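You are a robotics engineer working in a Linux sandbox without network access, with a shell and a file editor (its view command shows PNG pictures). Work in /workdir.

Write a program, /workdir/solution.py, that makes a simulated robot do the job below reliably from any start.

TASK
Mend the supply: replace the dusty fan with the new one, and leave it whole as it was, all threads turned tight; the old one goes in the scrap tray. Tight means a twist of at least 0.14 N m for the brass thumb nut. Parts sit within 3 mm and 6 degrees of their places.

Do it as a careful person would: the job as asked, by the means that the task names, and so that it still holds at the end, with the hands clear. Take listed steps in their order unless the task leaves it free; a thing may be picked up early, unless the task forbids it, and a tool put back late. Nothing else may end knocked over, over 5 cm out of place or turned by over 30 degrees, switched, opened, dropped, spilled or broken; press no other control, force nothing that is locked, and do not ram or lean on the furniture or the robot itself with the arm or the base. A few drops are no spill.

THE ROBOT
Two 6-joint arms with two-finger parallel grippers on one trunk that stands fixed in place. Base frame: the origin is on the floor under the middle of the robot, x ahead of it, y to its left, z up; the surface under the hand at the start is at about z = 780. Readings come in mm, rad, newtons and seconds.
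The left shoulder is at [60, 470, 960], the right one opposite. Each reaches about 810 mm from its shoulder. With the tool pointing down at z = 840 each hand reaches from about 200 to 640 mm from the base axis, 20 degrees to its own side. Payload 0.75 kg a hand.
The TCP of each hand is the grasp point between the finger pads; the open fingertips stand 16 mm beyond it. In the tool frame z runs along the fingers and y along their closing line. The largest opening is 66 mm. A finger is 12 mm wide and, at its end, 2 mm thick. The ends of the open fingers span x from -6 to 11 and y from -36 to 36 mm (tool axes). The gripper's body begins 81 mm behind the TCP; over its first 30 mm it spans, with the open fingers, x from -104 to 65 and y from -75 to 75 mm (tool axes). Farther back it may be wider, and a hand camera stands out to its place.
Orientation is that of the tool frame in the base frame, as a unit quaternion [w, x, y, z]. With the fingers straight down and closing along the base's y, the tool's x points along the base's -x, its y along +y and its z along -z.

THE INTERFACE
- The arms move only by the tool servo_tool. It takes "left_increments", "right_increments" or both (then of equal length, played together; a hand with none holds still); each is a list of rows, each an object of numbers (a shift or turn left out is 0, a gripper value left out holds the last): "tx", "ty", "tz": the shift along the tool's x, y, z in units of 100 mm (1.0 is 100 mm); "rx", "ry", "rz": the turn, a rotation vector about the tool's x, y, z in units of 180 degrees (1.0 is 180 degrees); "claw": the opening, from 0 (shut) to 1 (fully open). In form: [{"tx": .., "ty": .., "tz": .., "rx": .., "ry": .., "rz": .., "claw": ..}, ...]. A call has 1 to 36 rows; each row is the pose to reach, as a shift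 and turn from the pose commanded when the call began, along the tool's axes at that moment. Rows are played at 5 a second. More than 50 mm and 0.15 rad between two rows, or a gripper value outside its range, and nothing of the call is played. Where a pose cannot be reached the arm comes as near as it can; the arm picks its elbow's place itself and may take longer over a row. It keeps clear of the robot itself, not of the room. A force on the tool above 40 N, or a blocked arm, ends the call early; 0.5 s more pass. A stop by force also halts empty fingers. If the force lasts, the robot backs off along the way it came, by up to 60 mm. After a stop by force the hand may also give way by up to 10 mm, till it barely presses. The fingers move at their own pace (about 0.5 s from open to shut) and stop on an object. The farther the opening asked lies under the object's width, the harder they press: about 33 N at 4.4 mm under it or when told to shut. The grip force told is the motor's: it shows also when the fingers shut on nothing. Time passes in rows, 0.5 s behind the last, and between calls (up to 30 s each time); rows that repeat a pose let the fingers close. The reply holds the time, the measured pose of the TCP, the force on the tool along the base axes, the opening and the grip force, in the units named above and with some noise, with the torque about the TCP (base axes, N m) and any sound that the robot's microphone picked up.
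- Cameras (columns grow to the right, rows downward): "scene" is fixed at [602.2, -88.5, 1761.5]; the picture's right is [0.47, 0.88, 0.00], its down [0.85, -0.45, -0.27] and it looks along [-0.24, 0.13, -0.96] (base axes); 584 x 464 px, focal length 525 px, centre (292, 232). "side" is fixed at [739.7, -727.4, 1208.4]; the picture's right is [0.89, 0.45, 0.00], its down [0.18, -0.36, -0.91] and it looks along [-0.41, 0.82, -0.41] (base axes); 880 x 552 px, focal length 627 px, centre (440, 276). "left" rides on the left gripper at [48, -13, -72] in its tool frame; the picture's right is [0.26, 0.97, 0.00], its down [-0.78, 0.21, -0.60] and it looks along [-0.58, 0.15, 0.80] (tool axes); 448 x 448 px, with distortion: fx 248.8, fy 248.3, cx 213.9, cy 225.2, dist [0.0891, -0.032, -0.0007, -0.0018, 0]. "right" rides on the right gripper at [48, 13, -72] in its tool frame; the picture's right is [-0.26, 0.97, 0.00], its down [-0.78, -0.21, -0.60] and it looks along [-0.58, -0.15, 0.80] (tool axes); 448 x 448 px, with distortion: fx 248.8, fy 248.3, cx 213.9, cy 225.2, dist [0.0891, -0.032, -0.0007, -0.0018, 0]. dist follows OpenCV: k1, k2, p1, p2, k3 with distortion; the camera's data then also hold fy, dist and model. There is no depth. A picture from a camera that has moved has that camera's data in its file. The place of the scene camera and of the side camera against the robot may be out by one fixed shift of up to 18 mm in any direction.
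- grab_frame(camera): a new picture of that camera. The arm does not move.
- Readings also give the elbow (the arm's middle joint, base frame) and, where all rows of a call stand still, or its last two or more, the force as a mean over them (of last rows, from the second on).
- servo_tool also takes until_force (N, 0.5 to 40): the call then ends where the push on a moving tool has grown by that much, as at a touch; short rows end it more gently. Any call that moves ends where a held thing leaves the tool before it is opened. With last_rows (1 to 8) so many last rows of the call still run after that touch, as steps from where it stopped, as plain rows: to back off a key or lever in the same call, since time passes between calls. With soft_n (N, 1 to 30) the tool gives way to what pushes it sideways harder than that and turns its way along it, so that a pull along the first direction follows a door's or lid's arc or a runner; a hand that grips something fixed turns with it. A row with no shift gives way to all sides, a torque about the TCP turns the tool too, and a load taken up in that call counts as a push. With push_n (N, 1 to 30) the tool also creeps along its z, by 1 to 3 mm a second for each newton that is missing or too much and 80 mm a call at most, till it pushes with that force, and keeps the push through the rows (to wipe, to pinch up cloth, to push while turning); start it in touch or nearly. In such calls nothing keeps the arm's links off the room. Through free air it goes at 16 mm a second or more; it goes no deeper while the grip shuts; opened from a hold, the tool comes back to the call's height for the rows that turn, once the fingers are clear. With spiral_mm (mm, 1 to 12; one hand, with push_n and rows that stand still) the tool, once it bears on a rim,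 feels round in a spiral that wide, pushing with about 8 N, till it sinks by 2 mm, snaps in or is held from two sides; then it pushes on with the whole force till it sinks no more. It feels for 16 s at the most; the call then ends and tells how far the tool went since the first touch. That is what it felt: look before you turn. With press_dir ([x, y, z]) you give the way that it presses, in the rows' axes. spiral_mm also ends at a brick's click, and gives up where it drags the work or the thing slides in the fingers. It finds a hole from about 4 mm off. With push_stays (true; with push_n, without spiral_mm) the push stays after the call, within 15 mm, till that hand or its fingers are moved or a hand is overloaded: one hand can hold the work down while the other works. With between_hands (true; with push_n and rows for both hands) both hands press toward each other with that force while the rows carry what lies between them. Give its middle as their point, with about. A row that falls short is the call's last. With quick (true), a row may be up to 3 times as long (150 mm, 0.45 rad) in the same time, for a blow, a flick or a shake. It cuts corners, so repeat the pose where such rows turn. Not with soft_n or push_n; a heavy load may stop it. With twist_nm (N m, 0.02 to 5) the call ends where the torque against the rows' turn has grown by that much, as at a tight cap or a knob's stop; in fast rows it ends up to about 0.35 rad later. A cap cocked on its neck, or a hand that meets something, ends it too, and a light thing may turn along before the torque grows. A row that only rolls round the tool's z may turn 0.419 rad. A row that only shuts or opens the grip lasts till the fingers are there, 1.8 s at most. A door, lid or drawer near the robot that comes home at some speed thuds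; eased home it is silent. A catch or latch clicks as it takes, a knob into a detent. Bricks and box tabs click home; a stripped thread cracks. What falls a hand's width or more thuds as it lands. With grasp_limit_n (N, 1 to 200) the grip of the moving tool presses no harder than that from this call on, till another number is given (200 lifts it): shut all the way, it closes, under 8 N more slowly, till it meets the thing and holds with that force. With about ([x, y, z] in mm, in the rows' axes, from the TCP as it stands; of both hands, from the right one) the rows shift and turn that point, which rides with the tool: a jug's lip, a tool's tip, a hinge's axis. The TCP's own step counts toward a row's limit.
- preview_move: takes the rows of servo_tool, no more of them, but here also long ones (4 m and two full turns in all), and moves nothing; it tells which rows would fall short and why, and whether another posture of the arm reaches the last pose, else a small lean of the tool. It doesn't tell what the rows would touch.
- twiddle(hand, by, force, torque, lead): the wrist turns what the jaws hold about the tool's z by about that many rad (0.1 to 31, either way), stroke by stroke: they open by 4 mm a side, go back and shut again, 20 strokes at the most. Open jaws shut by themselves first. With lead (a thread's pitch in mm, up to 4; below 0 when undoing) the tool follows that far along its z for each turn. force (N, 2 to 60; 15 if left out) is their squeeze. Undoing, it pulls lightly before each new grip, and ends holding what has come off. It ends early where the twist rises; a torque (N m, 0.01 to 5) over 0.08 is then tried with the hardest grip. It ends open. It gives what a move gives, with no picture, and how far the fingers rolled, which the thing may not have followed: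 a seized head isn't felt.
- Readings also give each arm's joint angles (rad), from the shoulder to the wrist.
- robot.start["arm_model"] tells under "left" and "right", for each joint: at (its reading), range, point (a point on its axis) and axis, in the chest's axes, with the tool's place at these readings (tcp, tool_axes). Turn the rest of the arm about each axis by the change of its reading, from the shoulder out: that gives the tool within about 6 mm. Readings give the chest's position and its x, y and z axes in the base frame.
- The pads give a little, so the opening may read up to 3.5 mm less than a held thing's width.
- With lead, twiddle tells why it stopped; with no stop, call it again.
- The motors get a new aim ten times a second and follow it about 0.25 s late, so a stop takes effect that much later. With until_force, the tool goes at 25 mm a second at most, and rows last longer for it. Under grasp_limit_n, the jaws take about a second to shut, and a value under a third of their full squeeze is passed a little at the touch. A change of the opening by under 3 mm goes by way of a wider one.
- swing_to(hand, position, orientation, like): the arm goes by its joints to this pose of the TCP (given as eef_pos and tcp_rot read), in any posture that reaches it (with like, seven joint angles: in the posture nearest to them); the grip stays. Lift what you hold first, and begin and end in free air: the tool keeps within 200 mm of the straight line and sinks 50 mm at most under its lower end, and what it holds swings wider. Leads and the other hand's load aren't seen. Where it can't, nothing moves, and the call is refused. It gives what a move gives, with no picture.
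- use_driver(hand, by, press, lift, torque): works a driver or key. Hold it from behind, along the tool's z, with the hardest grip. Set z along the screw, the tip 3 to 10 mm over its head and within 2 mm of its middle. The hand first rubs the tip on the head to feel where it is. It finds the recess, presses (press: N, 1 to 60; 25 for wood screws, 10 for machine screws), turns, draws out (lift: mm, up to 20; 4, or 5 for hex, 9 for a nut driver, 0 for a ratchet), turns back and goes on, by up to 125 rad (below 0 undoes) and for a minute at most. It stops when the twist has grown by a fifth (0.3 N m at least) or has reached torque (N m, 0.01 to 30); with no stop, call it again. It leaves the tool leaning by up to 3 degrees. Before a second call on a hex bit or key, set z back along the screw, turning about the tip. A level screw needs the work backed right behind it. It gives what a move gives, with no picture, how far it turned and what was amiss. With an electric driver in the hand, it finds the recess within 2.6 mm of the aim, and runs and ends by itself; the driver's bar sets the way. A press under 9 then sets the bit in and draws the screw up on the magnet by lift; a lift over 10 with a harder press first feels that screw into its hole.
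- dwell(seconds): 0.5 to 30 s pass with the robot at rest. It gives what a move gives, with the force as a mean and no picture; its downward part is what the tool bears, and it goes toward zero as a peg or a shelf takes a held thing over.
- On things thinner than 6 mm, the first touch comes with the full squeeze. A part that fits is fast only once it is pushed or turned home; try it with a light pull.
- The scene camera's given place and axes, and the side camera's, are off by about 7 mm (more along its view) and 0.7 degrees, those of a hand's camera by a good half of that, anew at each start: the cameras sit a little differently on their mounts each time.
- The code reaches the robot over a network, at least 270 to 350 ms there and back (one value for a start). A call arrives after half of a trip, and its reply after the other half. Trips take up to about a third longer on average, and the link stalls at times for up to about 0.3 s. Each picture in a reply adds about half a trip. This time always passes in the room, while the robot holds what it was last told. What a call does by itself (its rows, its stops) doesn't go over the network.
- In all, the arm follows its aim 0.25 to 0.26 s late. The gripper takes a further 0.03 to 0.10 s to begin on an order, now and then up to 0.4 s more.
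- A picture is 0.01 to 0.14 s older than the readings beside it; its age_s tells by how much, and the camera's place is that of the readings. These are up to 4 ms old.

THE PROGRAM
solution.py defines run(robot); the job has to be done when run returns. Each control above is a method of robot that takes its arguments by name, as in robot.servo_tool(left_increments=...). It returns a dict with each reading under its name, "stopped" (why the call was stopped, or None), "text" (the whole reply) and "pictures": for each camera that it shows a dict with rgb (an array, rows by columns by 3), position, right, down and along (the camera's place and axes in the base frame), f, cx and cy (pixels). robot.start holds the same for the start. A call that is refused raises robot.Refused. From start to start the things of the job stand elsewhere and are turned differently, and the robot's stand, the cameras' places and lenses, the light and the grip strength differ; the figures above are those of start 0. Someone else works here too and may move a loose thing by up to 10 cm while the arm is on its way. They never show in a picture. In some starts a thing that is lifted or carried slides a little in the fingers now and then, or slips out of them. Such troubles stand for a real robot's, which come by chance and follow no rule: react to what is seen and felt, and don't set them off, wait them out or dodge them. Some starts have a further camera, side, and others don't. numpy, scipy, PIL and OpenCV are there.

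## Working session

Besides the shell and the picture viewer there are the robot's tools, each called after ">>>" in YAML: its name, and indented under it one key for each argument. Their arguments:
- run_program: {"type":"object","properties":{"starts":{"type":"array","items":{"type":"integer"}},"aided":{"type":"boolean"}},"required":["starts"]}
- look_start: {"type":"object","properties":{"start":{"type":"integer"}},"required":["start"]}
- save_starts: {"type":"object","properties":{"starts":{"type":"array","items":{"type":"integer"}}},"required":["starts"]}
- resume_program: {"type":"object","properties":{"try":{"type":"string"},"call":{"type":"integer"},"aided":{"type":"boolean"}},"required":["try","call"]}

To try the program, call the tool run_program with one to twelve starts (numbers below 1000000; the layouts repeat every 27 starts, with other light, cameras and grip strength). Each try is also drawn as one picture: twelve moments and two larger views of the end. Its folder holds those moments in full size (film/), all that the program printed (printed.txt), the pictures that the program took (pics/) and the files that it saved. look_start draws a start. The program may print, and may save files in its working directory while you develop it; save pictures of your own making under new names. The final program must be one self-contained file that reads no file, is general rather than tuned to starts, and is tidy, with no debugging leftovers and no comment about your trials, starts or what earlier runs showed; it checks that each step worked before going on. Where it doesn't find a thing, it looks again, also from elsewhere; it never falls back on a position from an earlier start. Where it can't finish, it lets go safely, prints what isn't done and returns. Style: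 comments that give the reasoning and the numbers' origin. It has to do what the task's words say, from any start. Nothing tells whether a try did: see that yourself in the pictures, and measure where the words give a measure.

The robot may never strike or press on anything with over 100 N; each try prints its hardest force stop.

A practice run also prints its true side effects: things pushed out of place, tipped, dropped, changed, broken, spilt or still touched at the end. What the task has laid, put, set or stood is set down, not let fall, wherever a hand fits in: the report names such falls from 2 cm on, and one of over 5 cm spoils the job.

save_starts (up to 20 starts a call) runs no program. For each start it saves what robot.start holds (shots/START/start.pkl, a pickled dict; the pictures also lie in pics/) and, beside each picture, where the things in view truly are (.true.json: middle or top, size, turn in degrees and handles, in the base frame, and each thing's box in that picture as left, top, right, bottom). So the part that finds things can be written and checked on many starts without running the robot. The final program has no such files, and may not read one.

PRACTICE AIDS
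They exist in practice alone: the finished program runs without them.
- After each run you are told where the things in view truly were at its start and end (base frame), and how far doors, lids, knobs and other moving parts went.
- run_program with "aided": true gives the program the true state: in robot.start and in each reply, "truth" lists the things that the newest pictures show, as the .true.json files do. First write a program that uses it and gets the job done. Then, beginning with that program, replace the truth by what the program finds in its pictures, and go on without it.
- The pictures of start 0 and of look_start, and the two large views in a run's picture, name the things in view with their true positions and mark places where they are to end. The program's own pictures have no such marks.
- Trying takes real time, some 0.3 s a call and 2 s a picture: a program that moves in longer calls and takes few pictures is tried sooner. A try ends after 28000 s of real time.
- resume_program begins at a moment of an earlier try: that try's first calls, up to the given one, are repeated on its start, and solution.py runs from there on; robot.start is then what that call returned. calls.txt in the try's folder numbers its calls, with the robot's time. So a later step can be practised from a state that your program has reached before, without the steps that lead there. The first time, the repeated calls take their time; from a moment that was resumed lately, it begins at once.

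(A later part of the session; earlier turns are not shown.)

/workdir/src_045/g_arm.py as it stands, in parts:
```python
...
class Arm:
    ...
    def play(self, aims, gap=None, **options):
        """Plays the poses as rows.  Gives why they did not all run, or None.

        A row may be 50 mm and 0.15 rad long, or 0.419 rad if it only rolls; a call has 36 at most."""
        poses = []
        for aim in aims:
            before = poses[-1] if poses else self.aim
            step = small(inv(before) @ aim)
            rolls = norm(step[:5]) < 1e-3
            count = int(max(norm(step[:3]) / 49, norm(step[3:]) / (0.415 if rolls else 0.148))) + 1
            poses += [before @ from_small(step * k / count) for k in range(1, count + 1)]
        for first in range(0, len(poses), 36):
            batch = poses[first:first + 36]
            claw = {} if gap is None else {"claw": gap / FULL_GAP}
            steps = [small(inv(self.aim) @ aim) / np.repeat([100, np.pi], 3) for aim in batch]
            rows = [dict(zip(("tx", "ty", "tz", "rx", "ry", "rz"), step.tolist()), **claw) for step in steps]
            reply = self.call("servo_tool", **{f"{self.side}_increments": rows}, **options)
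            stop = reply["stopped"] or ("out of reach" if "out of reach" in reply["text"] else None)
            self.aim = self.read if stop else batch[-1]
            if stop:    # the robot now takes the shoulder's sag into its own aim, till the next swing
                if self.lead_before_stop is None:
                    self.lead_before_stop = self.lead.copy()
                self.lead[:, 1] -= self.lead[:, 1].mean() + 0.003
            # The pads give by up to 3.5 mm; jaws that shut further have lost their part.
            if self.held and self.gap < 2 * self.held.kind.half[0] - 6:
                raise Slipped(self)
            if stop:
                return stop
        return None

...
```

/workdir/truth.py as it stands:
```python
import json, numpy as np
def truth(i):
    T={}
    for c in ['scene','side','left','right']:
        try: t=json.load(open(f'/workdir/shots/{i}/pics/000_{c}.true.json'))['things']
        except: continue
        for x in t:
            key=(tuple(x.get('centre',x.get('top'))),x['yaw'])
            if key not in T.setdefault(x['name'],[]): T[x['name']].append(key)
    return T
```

View /workdir/runs/045_start273/film.png

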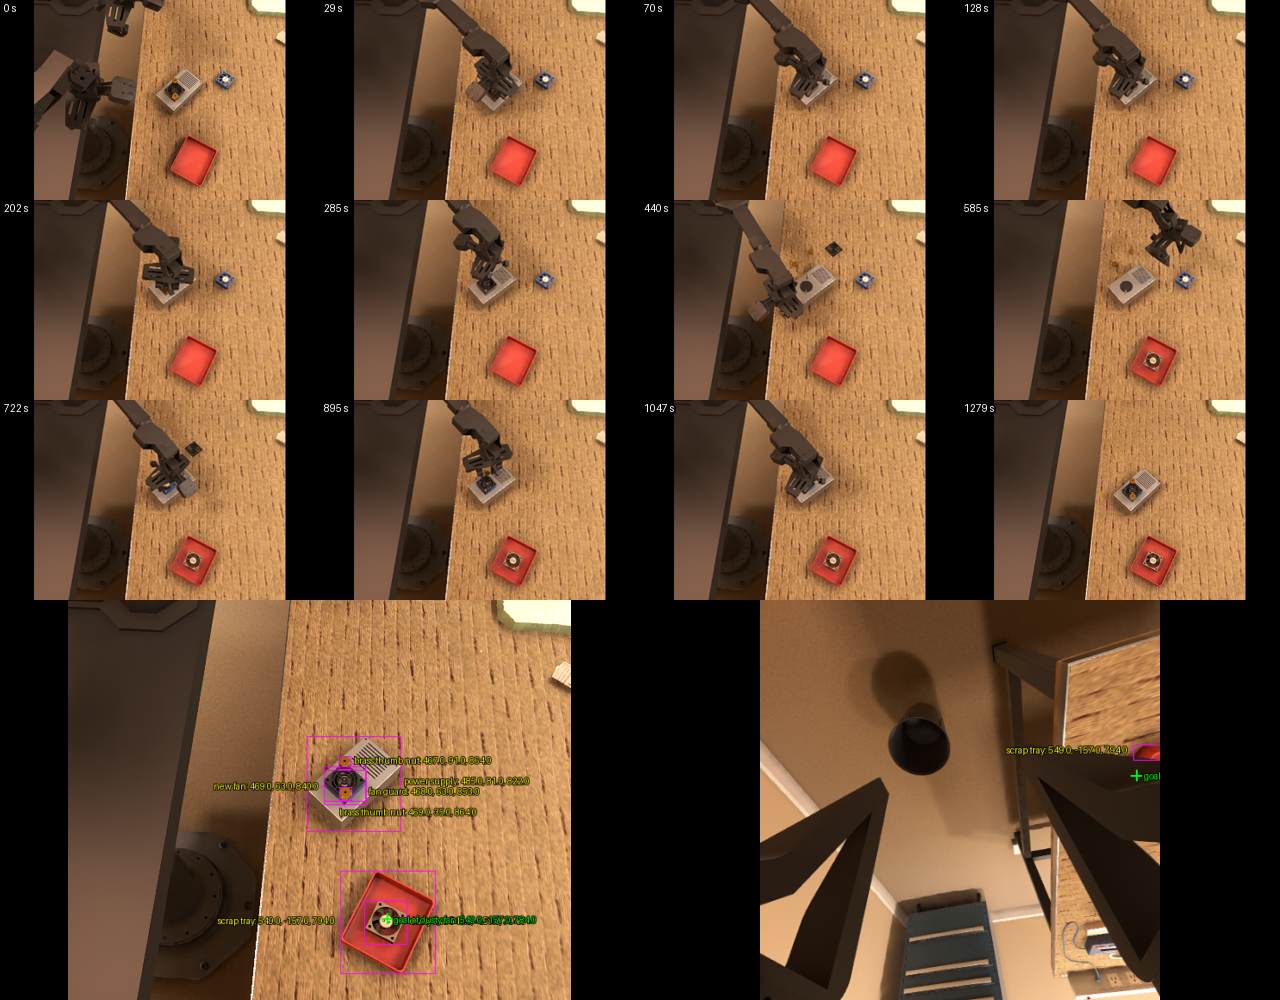

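```bash
cd /workdir; ls runs/045_start276 | head; ls runs/045_start276/pics | wc -l; head -5 runs/045_start276/calls.txt | cut -c1-200; cat exp/spy.py; cat exp/full.py
```

```text
calls.txt
film
film.png
pics
printed.txt
solution.py
364
1 1.8 s swing_to
2 4.1 s swing_to
3 4.4 s grab_frame
4 5.0 s grab_frame
5 6.2 s grab_frame

import pickle,traceback,time,sys
np.set_printoptions(precision=2,suppress=True,linewidth=200)
def deg(v): return np.r_[v[:3],np.degrees(v[3:])]
LOG=[]; DEPTH=[0]; STATE={}
class Spy:
    def __init__(s,robot): s._r=robot; s.start=robot.start; s.Refused=robot.Refused; s.n=0; s.t=0; s.seen={}; STATE['robot']=s
    def __getattr__(s,name):
        def f(**kw):
            r=getattr(s._r,name)(**kw); s.n+=1; s.t=r.get('time_s',s.t)
            q=dict(r); q['pictures']={c:{k:v for k,v in p.items() if k!='rgb'} for c,p in (r.get('pictures') or {}).items()}
            LOG.append(dict(n=s.n,name=name,kw=kw,r=q))
            e=extra(r)
            if name!='grab_frame' and (e or r.get('stopped')): say('!!',name,e)
            return r
        return f
TRACE=open('trace.txt','w')
def say(*a): r=STATE['robot']; print(f'{r.n:4d} {r.t:6.1f}','  '*DEPTH[0],*a,file=TRACE,flush=True)
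def extra(r): return [l for l in r['text'].split('\n') if l and not any(l.startswith(k) for k in ('time_s','left_','right_','chest','left joints','right joints'))]
def tr(*names):
    for l in LOG[::-1]:
        if l['name']=='grab_frame': return [(t['name'][-5:],t.get('centre'),t['yaw'],t.get('tilt')) for t in l['r'].get('truth',[]) if any(n in t['name'] for n in names) and 'centre' in t]
def name_of(x):
    if isinstance(x,Arm): return x.side[0].upper()
    if isinstance(x,Part): return x.kind.name
    if isinstance(x,np.ndarray) and x.shape==(4,4): return str(x[:3,3].round(1))
    if isinstance(x,(int,float,np.floating)): return f'{x:.1f}'
    return ''
def trace(cls,name,after=None,enter=True):
    raw=cls.__dict__[name]; static=isinstance(raw,staticmethod); f=raw.__func__ if static else raw
    def g(*a,**k):
        if enter: say(name,*[name_of(x) for x in a]); DEPTH[0]+=1
        try: out=f(*a,**k)
        except Trouble as e: say('xx',name,e); raise
        finally: DEPTH[0]-=enter
        if after: after(out,*a)
        return out
    setattr(cls,name,staticmethod(g) if static else g)
def keep(**k):
    for l in LOG[::-1]:
        if l['name']=='grab_frame': l.setdefault('fits',[]).append(k); return
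def saw_supply(out,job,arm,*a):
    P=inv(job.supply.place)@arm.tool; f=STATE['lid']
    keep(kind='lid',T=f.T,mount=arm.mount,gap=arm.gap,parts=[p.name for p in job.supply.parts],nuts=set(job.supply.nuts),hold=arm.hold if arm.held else None,held=arm.held.kind.name if arm.held else None,score=f.score)
    say(f'lid {f.score:.2f} tcp',P[:3,3].round(1),f'tilt {tilt_of(P@DOWN):.1f} at',job.supply.place[:2,3].round(0),f'{np.degrees(yaw_of(job.supply.place)):.0f}','err',deg(np.r_[0,0,arm.sag,arm.tilt])[2:5].round(1))
def saw_part(out,job,arm,part,*a):
    f=STATE['part']; keep(kind=part.kind.name,T=f.T,mount=arm.mount,gap=arm.gap,score=f.score)
    say(f'part {part.kind.name} {f.score:.2f} at',part.place[:3,3].round(1),f'{np.degrees(yaw_of(part.place)):.0f} tilt {tilt_of(part.place):.0f} tcp',(inv(part.place)@arm.tool)[:3,3].round(1),'err',deg(np.r_[0,0,arm.sag,arm.tilt])[2:5].round(1),tr(part.kind.name))
def saw_held(out,arm,view):
    f=STATE['part']; keep(kind='held '+arm.held.kind.name,T=f.T,mount=arm.mount,gap=arm.gap,score=f.score)
    say(f'held {f.score:.2f}',len(STATE['all']),arm.hold[:3,3].round(1),'axis',np.degrees(arm.hold[:2,2]).round(1),'gap',arm.gap)
_fits=Kind.fits
def fits(*a,**k):
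    for f in _fits(*a,**k): STATE['part']=f; yield f
Kind.fits=fits
_tumbled=Kind.tumbled_fits
def tumbled(*a,**k):
    for f in _tumbled(*a,**k): STATE['part']=f; yield f
Kind.tumbled_fits=tumbled
_refined=Kind.refined
def refined(*a,**k):
    f=_refined(*a,**k); STATE.setdefault('all',[]).append(f); return f
Kind.refined=refined
_held=Hands.see_held
def held(arm,view):
    STATE['all']=[]; out=_held(arm,view); A=STATE['all']
    STATE['part']=next((f for f in A if np.allclose(f.T,arm.mount@arm.hold)),max(A,key=lambda f:f.score)); return out
Hands.see_held=staticmethod(held)
_round=Hands.right_way_round
def rwr(self,view,T):
    say('label',np.array([likeness(label_print(view,T@flat(0,0,0,y)),self.label) for y in QUARTERS])); return _round(self,view,T)
Hands.right_way_round=rwr
trace(Supply,'fit',lambda out,*a:STATE.update(lid=out),False)
trace(Hands,'see_supply',saw_supply,False); trace(Hands,'see_part',saw_part,False); trace(Hands,'see_held',saw_held,False)
trace(Hands,'align',lambda out,*a:say('aligned'),False)
trace(Job,'nut_height',lambda out,*a:say('nut height',None if out is None else round(out,2),a[0].supply.nuts,f"{STATE['part'].score:.2f}",tr('nut','supply')),False)
trace(Job,'sits',lambda out,job,part,floor,view:say('sits',out,f"{STATE['part'].score:.2f}",deg(small(inv(job.seat(floor))@job.worker.camera@STATE['part'].T))),False)
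trace(Arm,'twist',lambda out,arm,*a:say('twist',a,out,f'roll {arm.roll:.2f} gap {arm.gap} M',arm.reading('ft_torque')),False)
trace(Arm,'tap',lambda out,arm,down:say(f'tap {down:.1f} -> {out:.1f}'),False)
trace(Arm,'correct',lambda out,arm,d,*a:say('correct',deg(d/.85).round(1)),False)
trace(Arm,'move',lambda out,arm,goal,*a:say('move',arm.side[0],goal[:3,3].round(0),'miss',deg(difference(arm.tool,goal)).round(1),f'slack {arm.chain.slack(arm.read):.0f} lead',(arm.lead[:,1]*1000).round().astype(int)),False)
trace(Arm,'roll_to',lambda out,arm,*a:say(f'rolled {arm.roll:.2f} gap {arm.gap} M',arm.reading('ft_torque')),False)
trace(Arm,'grip',lambda out,arm,*a:say('gripped',arm.gap,arm.reading('grip_force'),arm.hold[:3,3].round(1)),False)
trace(Job,'held_on_lid',lambda P,*a:say('on lid',P[:3,3].round(2),'rot',np.degrees(rotvec(flat(0,0,0,0)@P)).round(1) if not a[0].worker.held.kind.round else np.degrees(P[:2,2]).round(1),tr(a[0].worker.held.kind.name)),False)
for n in ('fetch','find','set_down','lay_aside','visit_supply','close_in'): trace(Hands,n)
for n in Job.__dict__:
    if n in ('survey','draw_near','round_nut','take_off_nut','nut_comes_off','put_on_nut','screw_down','take_off','scrap_old_fan','lay_in_tray','make_ready','thread_on','mount','tighten','clear_hands','recover','find_on_supply','pick_up','put_away','slide','push_back','start_nut','comes_away','lift_off','lower_on'): trace(Job,n)
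def spied(main):
    def run(robot):
        try: main(Spy(robot))
        except Exception: traceback.print_exc(file=sys.stdout); traceback.print_exc(file=TRACE)
        finally:
            pickle.dump(LOG,open('log.pkl','wb')); say('END')
    return run
trace(Job,'fan_stays',lambda out,job:say('fan stays',out,STATE['all'][-1].marks()),False)
run=spied(lambda robot: Job(robot).mend())
```

```bash
cd /workdir
grep -n -B22 -A12 "xx see_part" runs/042_start261/trace.txt | cut -c1-190 | head -90; grep -l "thumb nut is not to be seen" runs/0[3-4]*/printed.txt
```

```text
701- 455  753.9    correct [-1.6  0.6 -1.   1.  -1.8  0. ]
702- 456  753.9    lid 0.99 tcp [  5.3 -19.6  48.5] tilt 2.1 at [ 374. -170.] -29 err [-1.7 -2.5 -0.9]
703- 456  753.9    aligned
704- 456  753.9  put_on_nut  1.0
705- 456  753.9    draw_near 
706- 456  753.9    make_ready  thumb nut  0.0 
707- 456  753.9      fetch  thumb nut 
708- 456  753.9        find  R thumb nut [ 505.5 -212.8  913.5]
709- 457  756.6          move r [ 369. -190.  920.] miss [-1.5 -0.4 -0.1 -0.1  0.1  0.1] slack 150 lead [-31  -1]
710- 458  759.8          move r [ 506. -213.  920.] miss [-0.3 -2.5  0.7 -0.2  0.3 -0.4] slack 64 lead [-31  -1]
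711- 459  761.5          move r [ 506. -213.  914.] miss [-0.6 -0.4 -2.2 -0.   0.   0.3] slack 67 lead [-32  -3]
712- 460  761.5          part thumb nut 1.00 at [ 504.8 -211.7  780. ] 152 tilt 0 tcp [ -0.7   1.3 131.3] err [-1.7 -2.5 -0.9] []
713- 461  763.7        move r [ 505. -213.  920.] miss [-1.2 -0.5 -2.1 -0.1  0.4  0.2] slack 65 lead [-34  -4]
714- 462  765.5        move r [ 504. -211.  920.] miss [-0.5  0.8 -0.7 -0.1  0.   0.2] slack 64 lead [-36  -6]
715- 463  767.7        move r [ 504. -211.  864.] miss [-0.6 -0.4  0.2  0.2 -0.1 -0.3] slack 79 lead [-35  -5]
716- 464  767.7        part thumb nut 0.90 at [ 504.9 -212.   780. ] 152 tilt 0 tcp [ 1.6  0.5 83.7] err [-1.7 -2.5 -0.9] []
717- 464  767.7        close_in  R   
718- 465  770.4          move r [ 504. -212.  826.] miss [-2.6 -0.9 -1.1  0.1  0.1  0.2] slack 87 lead [-36  -6]
719- 466  770.4          part thumb nut 0.73 at [ 504.4 -211.9  780. ] 152 tilt 0 tcp [ 2.4  1.9 49.3] err [ 2.2 -2.5 -0.9] []
720- 467  772.6          correct [ 2.1  1.1 -2.8 -0.1 -0.1 -0.1]
721- 468  772.6          part thumb nut 0.72 at [ 502.5 -210.7  780. ] 152 tilt 0 tcp [-1.8  0.  54.8] err [ 7.  -2.5 -0.9] []
722- 469  775.0          move r [ 502. -210.  826.] miss [ 0.  -0.2  0.9 -0.   0.   0.1] slack 87 lead [-35  -5]
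723: 470  775.0          xx see_part the thumb nut is not to be seen
724- 470  775.0          xx align the thumb nut is not to be seen
725- 470  775.0          xx close_in the thumb nut is not to be seen
726- 470  775.0        xx fetch the thumb nut is not to be seen
727- 470  775.0      xx make_ready the thumb nut is not to be seen
728- 470  775.0    xx put_on_nut the thumb nut is not to be seen
729- 470  775.0  clear_hands 
730- 471  778.6    move r [ 502. -210.  920.] miss [-1.1  0.5 -0.2  0.  -0.   0. ] slack 69 lead [-36  -5]
731- 471  778.6  visit_supply  R 66.0
732- 473  783.5    move r [ 384. -176.  922.] miss [-0.3  1.2  2.5  0.2 -0.2 -0.1] slack 138 lead [-33  -3]
733- 474  783.5    lid 0.94 tcp [12.4  1.  86.3] tilt 0.2 at [ 373. -170.] -29 err [-1.2 -2.4 -0.4]
734- 474  783.5  put_on_nut  1.0
735- 474  783.5    draw_near 
runs/036_start194/printed.txt
runs/037_start209/printed.txt
runs/038_start212/printed.txt
runs/039_start224/printed.txt
runs/039_start232/printed.txt
runs/042_start261/printed.txt
runs/045_start276/printed.txt
runs/045_start277/printed.txt
```

```bash
cd /workdir && ls runs/045_start276/pics | sed -n 1,6p; cat mont.py; cat dev.py; awk '{print $1,$2,$4}' runs/045_start276/calls.txt | sed -n 270,400p | tr '\n' ';' | sed 's/servo_tool/s/g; s/grab_frame/G/g'
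```

```text
000_left.json
000_left.png
000_right.json
000_right.png
000_scene.json
000_scene.png
import sys,cv2,numpy as np,os
def mont(files,out,cols=3,scale=1.0,crop=None):
    ims=[]
    for f in files:
        im=cv2.imread(f) if isinstance(f,str) else f
        if crop: im=im[crop[1]:crop[3],crop[0]:crop[2]]
        im=cv2.resize(im,None,fx=scale,fy=scale,interpolation=cv2.INTER_CUBIC)
        if isinstance(f,str): cv2.putText(im,os.path.basename(f)[:-4],(3,14),0,0.5,(0,255,0),1)
        ims.append(im)
    h=max(i.shape[0] for i in ims); w=max(i.shape[1] for i in ims)
    ims=[cv2.copyMakeBorder(i,0,h-i.shape[0],0,w-i.shape[1],cv2.BORDER_CONSTANT) for i in ims]
    while len(ims)%cols: ims.append(np.zeros_like(ims[0]))
    cv2.imwrite(out,np.vstack([np.hstack(ims[i:i+cols]) for i in range(0,len(ims),cols)]))
if __name__=='__main__':
    a=sys.argv[1:]
    crop=None
    if a[0].startswith('crop='): crop=[int(x) for x in a[0][5:].split(',')]; a=a[1:]
    mont(a[2:],'v/m.png',int(a[0]),float(a[1]),crop)
import glob,pickle,cv2,numpy as np,mont
from truth import truth
np.set_printoptions(precision=2,suppress=True,linewidth=200)
def load(upto='y'):
    src=''.join(open(f).read() for f in sorted(glob.glob('/workdir/src/*.py')) if f.split('/')[-1][0]<=upto)
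    g={}; exec(compile(src,'src','exec'),g); return g
globals().update({k:v for k,v in load().items() if not k.startswith('__')})
def start(i): return pickle.load(open(f'/workdir/shots/{i}/start.pkl','rb'))
def draw(view,fits,s=2,gamma=0.8,box=None):
    im=cv2.resize((255*view.rgb[:,:,::-1]**gamma).astype('u1'),None,fx=s,fy=s,interpolation=cv2.INTER_CUBIC)
    for f in fits:
        if f is None: continue
        for p,ok in zip(view.project(apply(f.T,f.edges.points)),f.agrees):
            cv2.circle(im,tuple((((p+.5)*s-.5)*16).round().astype(int)),14,(0,255,0) if ok else (0,0,255),-1,cv2.LINE_AA,4)
    if box: im=im[box[1]*s:box[3]*s,box[0]*s:box[2]*s]
    return im
def deg(v): return np.r_[v[:3],np.degrees(v[3:])]
def rectify(view,T,x0,x1,y0,y1,s=8,z=0,gamma=1):
    X,Y=np.meshgrid(np.arange(x0,x1,1/s),np.arange(y1,y0,-1/s))
    q=view.project(apply(T,np.stack([X,Y,0*X+z],-1))).astype('f4')
    im=cv2.remap((255*view.rgb[:,:,::-1]**gamma).astype('u1'),q,None,cv2.INTER_CUBIC)
    st=5 if s>=10 else 10
    for x in range(-200,201,st):
        cv2.line(im,(int((x-x0)*s),0),(int((x-x0)*s),10),(0,255,0)); cv2.putText(im,str(x),(int((x-x0)*s),22),0,.4,(0,255,0))
        cv2.line(im,(0,int((y1-x)*s)),(10,int((y1-x)*s)),(0,255,0)); cv2.putText(im,str(x),(12,int((y1-x)*s)),0,.4,(0,255,0))
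    return im
def log(run): return pickle.load(open(f'/workdir/runs/{run}/log.pkl','rb'))
def pic(L,n):
    l=[l for l in L if l['name']=='grab_frame' and l['n']>=n][0]
    return l,View(list(l['r']['pictures'].values())[0])
def show(run,ns,box=None,s=1,cols=3,gamma=0.8):
    L=log(run) if isinstance(run,str) else run; ims=[]
    for n in ns:
        l,v=pic(L,n); im=draw(v,[],s=s,gamma=gamma,box=box).copy(); cv2.putText(im,str(l['n']),(3,14),0,.5,(0,255,0)); ims.append(im)
    mont.mont(ims,'/workdir/v/m.png',cols,1)

import json,os,functools
from PIL import Image
@functools.lru_cache(64)
def frames(run):
    """call number -> (log entry, png path)"""
    L=log(run); G=[l for l in L if l['name']=='grab_frame']
    files=sorted(f for f in glob.glob(f'/workdir/runs/{run}/pics/*.png') if not os.path.basename(f).startswith('000_'))
    assert len(files)==len(G),(len(files),len(G))
    return {l['n']:(l,f) for l,f in zip(G,files)}
def pic(run,n):
    F=frames(run); n=min(k for k in F if k>=n); l,f=F[n]
    p=dict(list(l['r']['pictures'].values())[0]); p['rgb']=np.array(Image.open(f).convert('RGB'))
    return l,View(p)
def show(items,box=None,s=1,cols=3,gamma=0.8):
    ims=[]
    for run,n in items:
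        l,v=pic(run,n); im=draw(v,[],s=s,gamma=gamma,box=box).copy(); cv2.putText(im,f"{run[-7:]} {l['n']}",(3,14),0,.5,(0,255,0)); ims.append(im)
    mont.mont(ims,'/workdir/v/m.png',cols,1)
KINDS={k.name:k for k in (NUT,GUARD,OLD_FAN,NEW_FAN,TRAY)}
def refit(l,v):
    """the logged fits of a picture, as Fit objects for drawing"""
    out=[]
    for f in l.get('fits',[]):
        fingers=[apply(f['mount'],s) for s in finger_solids(f['gap'])]
        if f['kind']=='lid':
            S=Supply(); S.place=np.eye(4); S.parts=[KINDS[p] for p in f['parts']]; S.nuts=f['nuts']
            front=fingers+([apply(f['mount']@f['hold'],KINDS[f['held']].solid(1.5))] if f['held'] else [])
            e=S.edges_in(v,f['T'],front)[0]
        else:
            k=KINDS[f['kind'].replace('held ','')]; e=k.edges_from(inv(f['T'])[:3,3]).visible(v,f['T'],v.mask(fingers))
        t,nrm,found=match_edges(v,e,f['T'],1.5)
        out.append(Fit(f['T'],e,found&(np.abs(np.sum((v.project(apply(f['T'],e.points))-t)*nrm,1))<0.8)))
    return out
def showfits(items,box=None,s=2,cols=2,gamma=0.7):
    ims=[]
    for run,n in items:
        l,v=pic(run,n); im=draw(v,refit(l,v),s=s,gamma=gamma,box=box).copy(); cv2.putText(im,f"{run[-7:]} {l['n']}",(3,14),0,.5,(0,255,0)); ims.append(im)
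    mont.mont(ims,'/workdir/v/m.png',cols,1)
def share(fit,*groups):
    c=np.isin(fit.edges.group,groups) if groups else np.ones(len(fit.agrees),bool)
    return float(fit.agrees[c].mean()) if c.sum()>=4 else 0.0
Fit.share=share
def rawpic(run,n):
    f=glob.glob(f'/workdir/runs/{run}/pics/{n:03d}_*.png')[0]; d=json.load(open(f[:-4]+'.json')); d['rgb']=np.array(Image.open(f).convert('RGB')); return View(d)
270 520.5 G;271 522.4 s;272 524.0 s;273 524.4 G;274 526.8 s;275 527.2 G;276 529.1 s;277 529.4 G;278 531.3 s;279 531.7 G;280 533.6 s;281 534.0 G;282 535.9 s;283 536.2 G;284 538.1 s;285 538.5 G;286 541.0 s;287 541.4 G;288 543.3 s;289 544.9 s;290 546.6 s;291 547.0 G;292 548.7 s;293 551.1 s;294 551.5 G;295 553.8 s;296 555.5 s;297 558.8 s;298 560.6 s;299 561.0 G;300 562.9 s;301 565.1 s;302 565.5 G;303 568.0 s;304 568.3 G;305 570.8 s;306 571.2 G;307 575.0 s;308 577.1 s;309 580.4 s;310 580.8 G;311 584.3 s;312 586.0 s;313 586.3 G;314 588.8 s;315 591.1 s;316 591.5 G;317 593.9 s;318 594.3 G;319 597.0 s;320 597.3 G;321 599.2 s;322 599.5 G;323 601.2 s;324 604.3 s;325 607.1 s;326 610.0 s;327 610.4 G;328 612.3 s;329 614.4 s;330 616.1 s;331 618.0 s;332 618.4 G;333 620.9 s;334 621.2 G;335 623.1 s;336 623.5 G;337 625.4 s;338 625.7 G;339 627.6 s;340 628.0 G;341 629.9 s;342 630.2 G;343 632.3 s;344 632.7 G;345 636.8 s;346 637.2 G;347 641.3 s;348 641.6 G;349 643.5 s;350 643.9 G;351 644.5 G;352 648.6 s;353 652.4 s;354 652.8 G;355 656.9 s;356 660.8 s;357 661.1 G;358 665.2 s;359 669.0 s;360 669.4 G;361 673.5 s;362 677.4 s;363 677.7 G;364 682.2 s;365 686.1 s;366 686.4 G;367 688.3 s;368 688.7 G;369 692.8 s;370 696.6 s;371 697.0 G;372 699.2 s;373 699.5 G;374 702.0 s;375 705.5 s;376 707.1 s;377 707.5 G;378 709.4 s;379 711.7 s;380 712.0 G;381 714.5 s;382 714.9 G;383 717.5 s;384 717.9 G;385 719.8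 s;386 720.1 G;387 722.0 s;388 722.3 G;389 724.2 s;390 727.3 s;391 730.1 s;392 733.0 s;393 733.4 G;394 735.5 s;395 737.8 s;396 739.4 s;397 741.1 s;398 741.4 G;399 744.8 s;400 745.2 G;
```

```bash
cd /workdir && for r in 036_start194 037_start209 038_start212 039_start224 039_start232 042_start261; do echo "== $r"; cat runs/$r/printed.txt | grep Trouble; grep -B7 -m1 -E "xx (see_part|find) the thumb nut" runs/$r/trace.txt | sed 's/   */ /g' | cut -c1-150; grep -c "xx see_part the thumb" runs/$r/trace.txt; done; cat src/d_parts.py
```

```text
== 036_start194
Trouble at 'put on the far nut': the thumb nut is not to be seen.
 439 805.9 move r [ 340. -152. 914.] miss [ 0.5 1.9 0.8 0.3 -0.2 0.1] slack 150 lead [-32 -3]
 440 805.9 part thumb nut 1.00 at [ 342.3 -152. 780. ] -149 tilt 0 tcp [ 0.6 -2.8 134.3] err [-0.2 -0.1 -1.3] []
 441 808.2 move r [ 342. -151. 920.] miss [-0.7 -0.2 0.7 0. -0.3 0.4] slack 148 lead [-31 -2]
 442 810.5 move r [ 342. -151. 864.] miss [ 1.1 0.4 0.2 -0.1 0.2 -0.4] slack 162 lead [-31 -2]
 443 810.5 part thumb nut 0.16 at [ 341.2 -150.2 780. ] -149 tilt 0 tcp [-1.1 1.3 83.7] err [-0.2 -0.1 -1.3] []
 443 810.5 close_in R 
 444 813.5 move r [ 341. -149. 826.] miss [ 0.4 0.7 0.9 0.1 -0.2 0.1] slack 170 lead [-31 -2]
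 445 813.5 xx see_part the thumb nut is not to be seen
1
== 037_start209
Trouble at 'put on the far nut': the thumb nut is not to be seen.
 377 724.6 move r [ 299. -153. 914.] miss [ 0.7 0.8 0.8 -0. -0.3 0.1] slack 178 lead [-31 -2]
 378 724.6 part thumb nut 0.81 at [ 299.9 -156.1 780. ] -92 tilt 0 tcp [ -3.5 -0.2 134.3] err [ 0.5 0.4 -0.8] []
 379 726.9 move r [ 300. -157. 920.] miss [ 0.3 0.8 2.9 0.4 -0.3 0.1] slack 178 lead [-27 1]
 380 729.3 move r [ 300. -157. 864.] miss [ 0.1 0.4 0.1 0.1 0.1 -0.1] slack 196 lead [-27 1]
 381 729.3 part thumb nut 0.81 at [ 298.5 -155.3 780. ] -92 tilt 0 tcp [ 1.3 1.4 83.6] err [ 0.5 0.4 -0.8] []
 381 729.3 close_in R 
 382 732.1 move r [ 298. -156. 826.] miss [ 0.1 0.5 -0.8 -0.1 0.1 0.2] slack 203 lead [-28 0]
 383 732.1 xx see_part the thumb nut is not to be seen
2
== 038_start212
Trouble at 'put on the near nut': the thumb nut is not to be seen.
 343 626.5 move r [ 283. -209. 914.] miss [ 0.6 -0.1 -0.4 -0.2 0.2 0. ] slack 233 lead [-30 -2]
 344 626.5 part thumb nut 1.00 at [ 284.9 -207.9 780. ] -144 tilt 0 tcp [ 2. -0. 133.1] err [2.6 3.2 1.1] []
 345 628.8 move r [ 284. -207. 920.] miss [-0.2 1.5 4.8 0.3 -0.4 0.2] slack 228 lead [-23 3]
 346 631.3 move r [ 284. -207. 864.] miss [ 0.7 -0.4 -0. -0.2 0.1 0.1] slack 249 lead [-23 3]
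 347 631.3 part thumb nut 0.45 at [ 284. -206.1 780. ] -144 tilt 0 tcp [-0. 1.7 83.5] err [2.6 3.2 1.1] []
 347 631.3 close_in R 
 348 634.4 move r [ 283. -205. 826.] miss [ 1.7 -0.5 -0.9 -0.1 -0.2 -0.2] slack 257 lead [-24 2]
 349 634.4 xx see_part the thumb nut is not to be seen
2
== 039_start224
Trouble at 'put on the near nut': the thumb nut is not to be seen.
 344 584.9 move r [ 375. -172. 914.] miss [-1.1 -1.2 2.1 0.1 -0.1 -0.1] slack 149 lead [-34 -5]
 345 584.9 part thumb nut 0.99 at [ 375.3 -175.3 780. ] -163 tilt 0 tcp [ 0.6 -1.9 135.6] err [-3. -5.5 1.1] []
 346 586.9 move r [ 376. -175. 920.] miss [ 0.3 -2.1 0.8 -0.2 -0.2 -0. ] slack 148 lead [-33 -3]
 347 589.1 move r [ 376. -175. 864.] miss [ 0.1 -0. -0.3 -0.1 -0.3 -0.3] slack 164 lead [-33 -4]
 348 589.1 part thumb nut 0.96 at [ 375.3 -174.7 780. ] -163 tilt 0 tcp [-1. 0.6 83.2] err [-3. -5.5 1.1] []
 348 589.1 close_in R 
 349 591.8 move r [ 376. -174. 826.] miss [-0.7 0.1 0.2 0. -0. 0.1] slack 171 lead [-33 -4]
 350 591.8 xx see_part the thumb nut is not to be seen
1
== 039_start232
Trouble at 'put on the far nut': the thumb nut is not to be seen.
 401 744.8 move l [396. 182. 914.] miss [ 0. -0.5 0.9 0.1 -0.2 -0.2] slack 130 lead [-35 -3]
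 402 744.8 part thumb nut 0.91 at [397.5 179.7 780. ] 109 tilt 0 tcp [ 2.6 0.9 134.4] err [-0.4 -0.9 -2.3] []
 403 747.1 move l [397. 181. 920.] miss [-1.2 0.6 -1.6 0.2 0.4 0.2] slack 126 lead [-36 -4]
 404 749.3 move l [397. 181. 864.] miss [ 0.1 0.5 -0.2 0.1 -0. -0.1] slack 142 lead [-36 -5]
 405 749.3 part thumb nut 0.85 at [396.4 180.2 780. ] 109 tilt 0 tcp [ 0.6 -1.2 83.3] err [-0.4 -0.9 -2.3] []
 405 749.3 close_in L 
 406 752.0 move l [396. 181. 826.] miss [-0.3 0.6 -0.5 0. 0.1 -0.3] slack 150 lead [-36 -5]
 407 752.0 xx see_part the thumb nut is not to be seen
1
== 042_start261
Trouble at 'put on the far nut': the thumb nut is not to be seen.
 464 767.7 part thumb nut 0.90 at [ 504.9 -212. 780. ] 152 tilt 0 tcp [ 1.6 0.5 83.7] err [-1.7 -2.5 -0.9] []
 464 767.7 close_in R 
 465 770.4 move r [ 504. -212. 826.] miss [-2.6 -0.9 -1.1 0.1 0.1 0.2] slack 87 lead [-36 -6]
 466 770.4 part thumb nut 0.73 at [ 504.4 -211.9 780. ] 152 tilt 0 tcp [ 2.4 1.9 49.3] err [ 2.2 -2.5 -0.9] []
 467 772.6 correct [ 2.1 1.1 -2.8 -0.1 -0.1 -0.1]
 468 772.6 part thumb nut 0.72 at [ 502.5 -210.7 780. ] 152 tilt 0 tcp [-1.8 0. 54.8] err [ 7. -2.5 -0.9] []
 469 775.0 move r [ 502. -210. 826.] miss [ 0. -0.2 0.9 -0. 0. 0.1] slack 87 lead [-35 -5]
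 470 775.0 xx see_part the thumb nut is not to be seen
1

# ---------------------------------------------------------------------------------------------
# The loose things in a hand camera's picture
# ---------------------------------------------------------------------------------------------

# Tilts of up to 45 degrees in all directions, about 15 degrees apart; a fit makes up the rest.
TILTS = [pose(rot(np.radians(angle) * rot((0, 0, 2 * np.pi * k / count))[0]))
         for angle, count in ((0, 1), (15, 6), (30, 12), (45, 16)) for k in range(count)]


def faces_camera(T):
    """Seen from over 63 degrees aside, a top shrinks to a line that any streak in the wood fits."""
    return unit(inv(T)[:3, 3])[2] > 0.45


class Kind:
    """A kind of loose thing.  Its origin is the middle of its underside.

    It looks the same in as many turns as symmetry says (0: in any).  edges gives its edges as seen
    from a point."""

    def __init__(self, name, half, height, edges, symmetry, pads=None, colour=None):
        self.name, self.half, self.height, self.symmetry = name, np.broadcast_to(half, 2), height, symmetry
        self.edges_from = edges
        self.pads = pads        # how far over its underside the middle of the finger pads goes
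        self.colour = colour    # some spots, weights for the shades there, and the least that they come to
        self.round = symmetry == 0
        self.opening = 32.0 if self.round else FULL_GAP     # 6 mm to spare on each side of a nut

    def solid(self, margin):
        if self.round:
            return drum((0, 0, 0), self.half[0] + margin, -margin, self.height + margin)
        x, y = self.half + margin
        return box(-x, x, -y, y, -margin, self.height + margin)

    def top_at(self, place):
        return apply(place, self.solid(0))[:, 2].max()

    def has_its_colour(self, view, T, hidden):
        if self.colour is None:
            return True
        spots, weights, least = self.colour
        pixels = view.project(apply(T, spots))
        values = (shades(view.sample(pixels)) @ weights)[view.shows(pixels, hidden)]
        return len(values) > 0 and np.median(values) > least

    def refined(self, view, T, hidden, sigma, prior):
        """The fit next to T.  The worst group of edges counts for half of the score, as a wrong
        thing often fits all groups but one."""
        fit = fit_edges(view, self.edges_from(inv(T)[:3, 3]), T, sigma, hidden, (6, 4, 3, 2, 1.5), prior)
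        marks = list(fit.marks().values())
        fit.score = (np.mean(marks) + min(marks)) / 2 if marks and fit.count >= 20 else 0.0
        return fit

    def fits(self, view, guess, hidden, doubt, sigma, turn):
        """Fits near the guess: first from the guess itself, then from a search within doubt (mm)
        and turn (degrees, in steps of 5) of it.  sigma is as for fit_edges."""
        yield self.refined(view, guess, hidden, sigma, guess)
        edges = self.edges_from(inv(guess)[:3, 3])
        turns = [0] if self.round else np.radians(np.linspace(-turn, turn, 1 + 2 * int(np.ceil(turn / 5))))
        poses = [guess @ flat(0, 0, rise * sigma[2], angle) for angle in turns for rise in (-1, 0, 1)]
        chart = Chart(view, guess @ shift(0, 0, self.height), doubt + 1.8 * self.half[0] + 10, hidden)
        found = [self.refined(view, T, hidden, sigma, T) for T in chart.search(edges, poses, doubt, 5)]
        yield from sorted(found, key=lambda fit: -fit.score)

    def tumbled_fits(self, view, guess, hidden, doubt):
        """As fits, for a square part that has fallen and may be propped on other things.  A search
        in the guess's plane comes near it even then, and the tilts are tried at the best places."""
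        def refined(T):
            for _ in range(2):      # the edges that show change with the tilt
                fit = self.refined(view, T, hidden, (30, 30, 15, 10, 10, 10), T)
                T = fit.T
            fit.score *= faces_camera(T)
            return fit

        def search(T, moves, reach, count):
            poses = [T @ top @ move @ flat(0, 0, -self.height, turn) for move in moves
                     for turn in np.radians(np.arange(-45, 45, 7.5))]
            chart = Chart(view, T @ top, reach + 1.8 * self.half[0] + 30, hidden)
            return chart.search(self.edges_from(inv(T)[:3, 3]), filter(faces_camera, poses), reach, count)
        top = shift(0, 0, self.height)
        yield refined(guess)
        for spot in search(guess, [shift(0, 0, rise) for rise in (0, 12, 24)], doubt, 8):
            yield from map(refined, search(spot, TILTS, 10, 1))


def label_print(view, T):
    """The print on the hub of a fan at T in the camera's frame: 4 cells to the mm, without shadows.
    Only dark strokes under 3 mm wide are kept, within 8.3 mm of the middle, clear of the label's rim."""
    x, y = np.meshgrid(*[np.linspace(-10.5, 10.5, 85)] * 2)
    light = np.log(view.sample(view.project(apply(T, np.stack([x, y, 0 * x + FAN_HEIGHT - 0.5], -1)))).mean(2) + 0.02)
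    ink = cv2.morphologyEx(light, cv2.MORPH_BLACKHAT, np.ones((11, 11))) * (np.hypot(x, y) < 8.3)
    return ink - cv2.GaussianBlur(ink, (0, 0), 4)


def likeness(label, other):
    """The correlation of two prints at the best shift within 1 mm."""
    return float(cv2.matchTemplate(label, other[4:-4, 4:-4], cv2.TM_CCOEFF_NORMED).max())


# The fingertips stand 5 mm beyond the middle of the pads, so they stay clear of what a part lies on.
# In shades, green less blue is about 0.24 on brass and 0.14 at most on the wood.
NUT_TOP = drum(0, 6, NUT_HEIGHT, NUT_HEIGHT)
NUT = Kind("thumb nut", NUT_RADIUS, NUT_HEIGHT, nut_edges, 0, 8.5, (NUT_TOP, (0, 1, -1), 0.18))
HELD_NUT = Kind("thumb nut", NUT_RADIUS, NUT_HEIGHT, lambda eye: nut_edges(eye, True), 0)
GUARD = Kind("guard", HALF, GUARD_HEIGHT, guard_edges, 4, 7.0)
# The fans have one shape.  Blue less red is about 0.2 on the new one's frame and -0.2 on the dust.
FRAME = np.array([(x * a, y * b, FAN_HEIGHT) for x in (-1, 1) for y in (-1, 1) for a, b in ((22, 16), (16, 22))])
OLD_FAN = Kind("dusty fan", HALF, FAN_HEIGHT, lambda eye: fan_edges(eye, ANY), 4, 10.0, (FRAME, (1, 0, -1), 0.07))
NEW_FAN = Kind("new fan", HALF, FAN_HEIGHT, lambda eye: fan_edges(eye, BLUER), 4, 10.0, (FRAME, (-1, 0, 1), -0.07))
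# Red less green is 0.3 or more in the tray, and 0.16 at most on the wood.
FLOOR = lattice(np.linspace(-50, 50, 6), np.linspace(-40, 40, 5), [TRAY_FLOOR])
TRAY = Kind("scrap tray", TRAY_HALF, TRAY_HEIGHT, tray_edges, 2, colour=(FLOOR, (1, -1, 0), 0.23))
```

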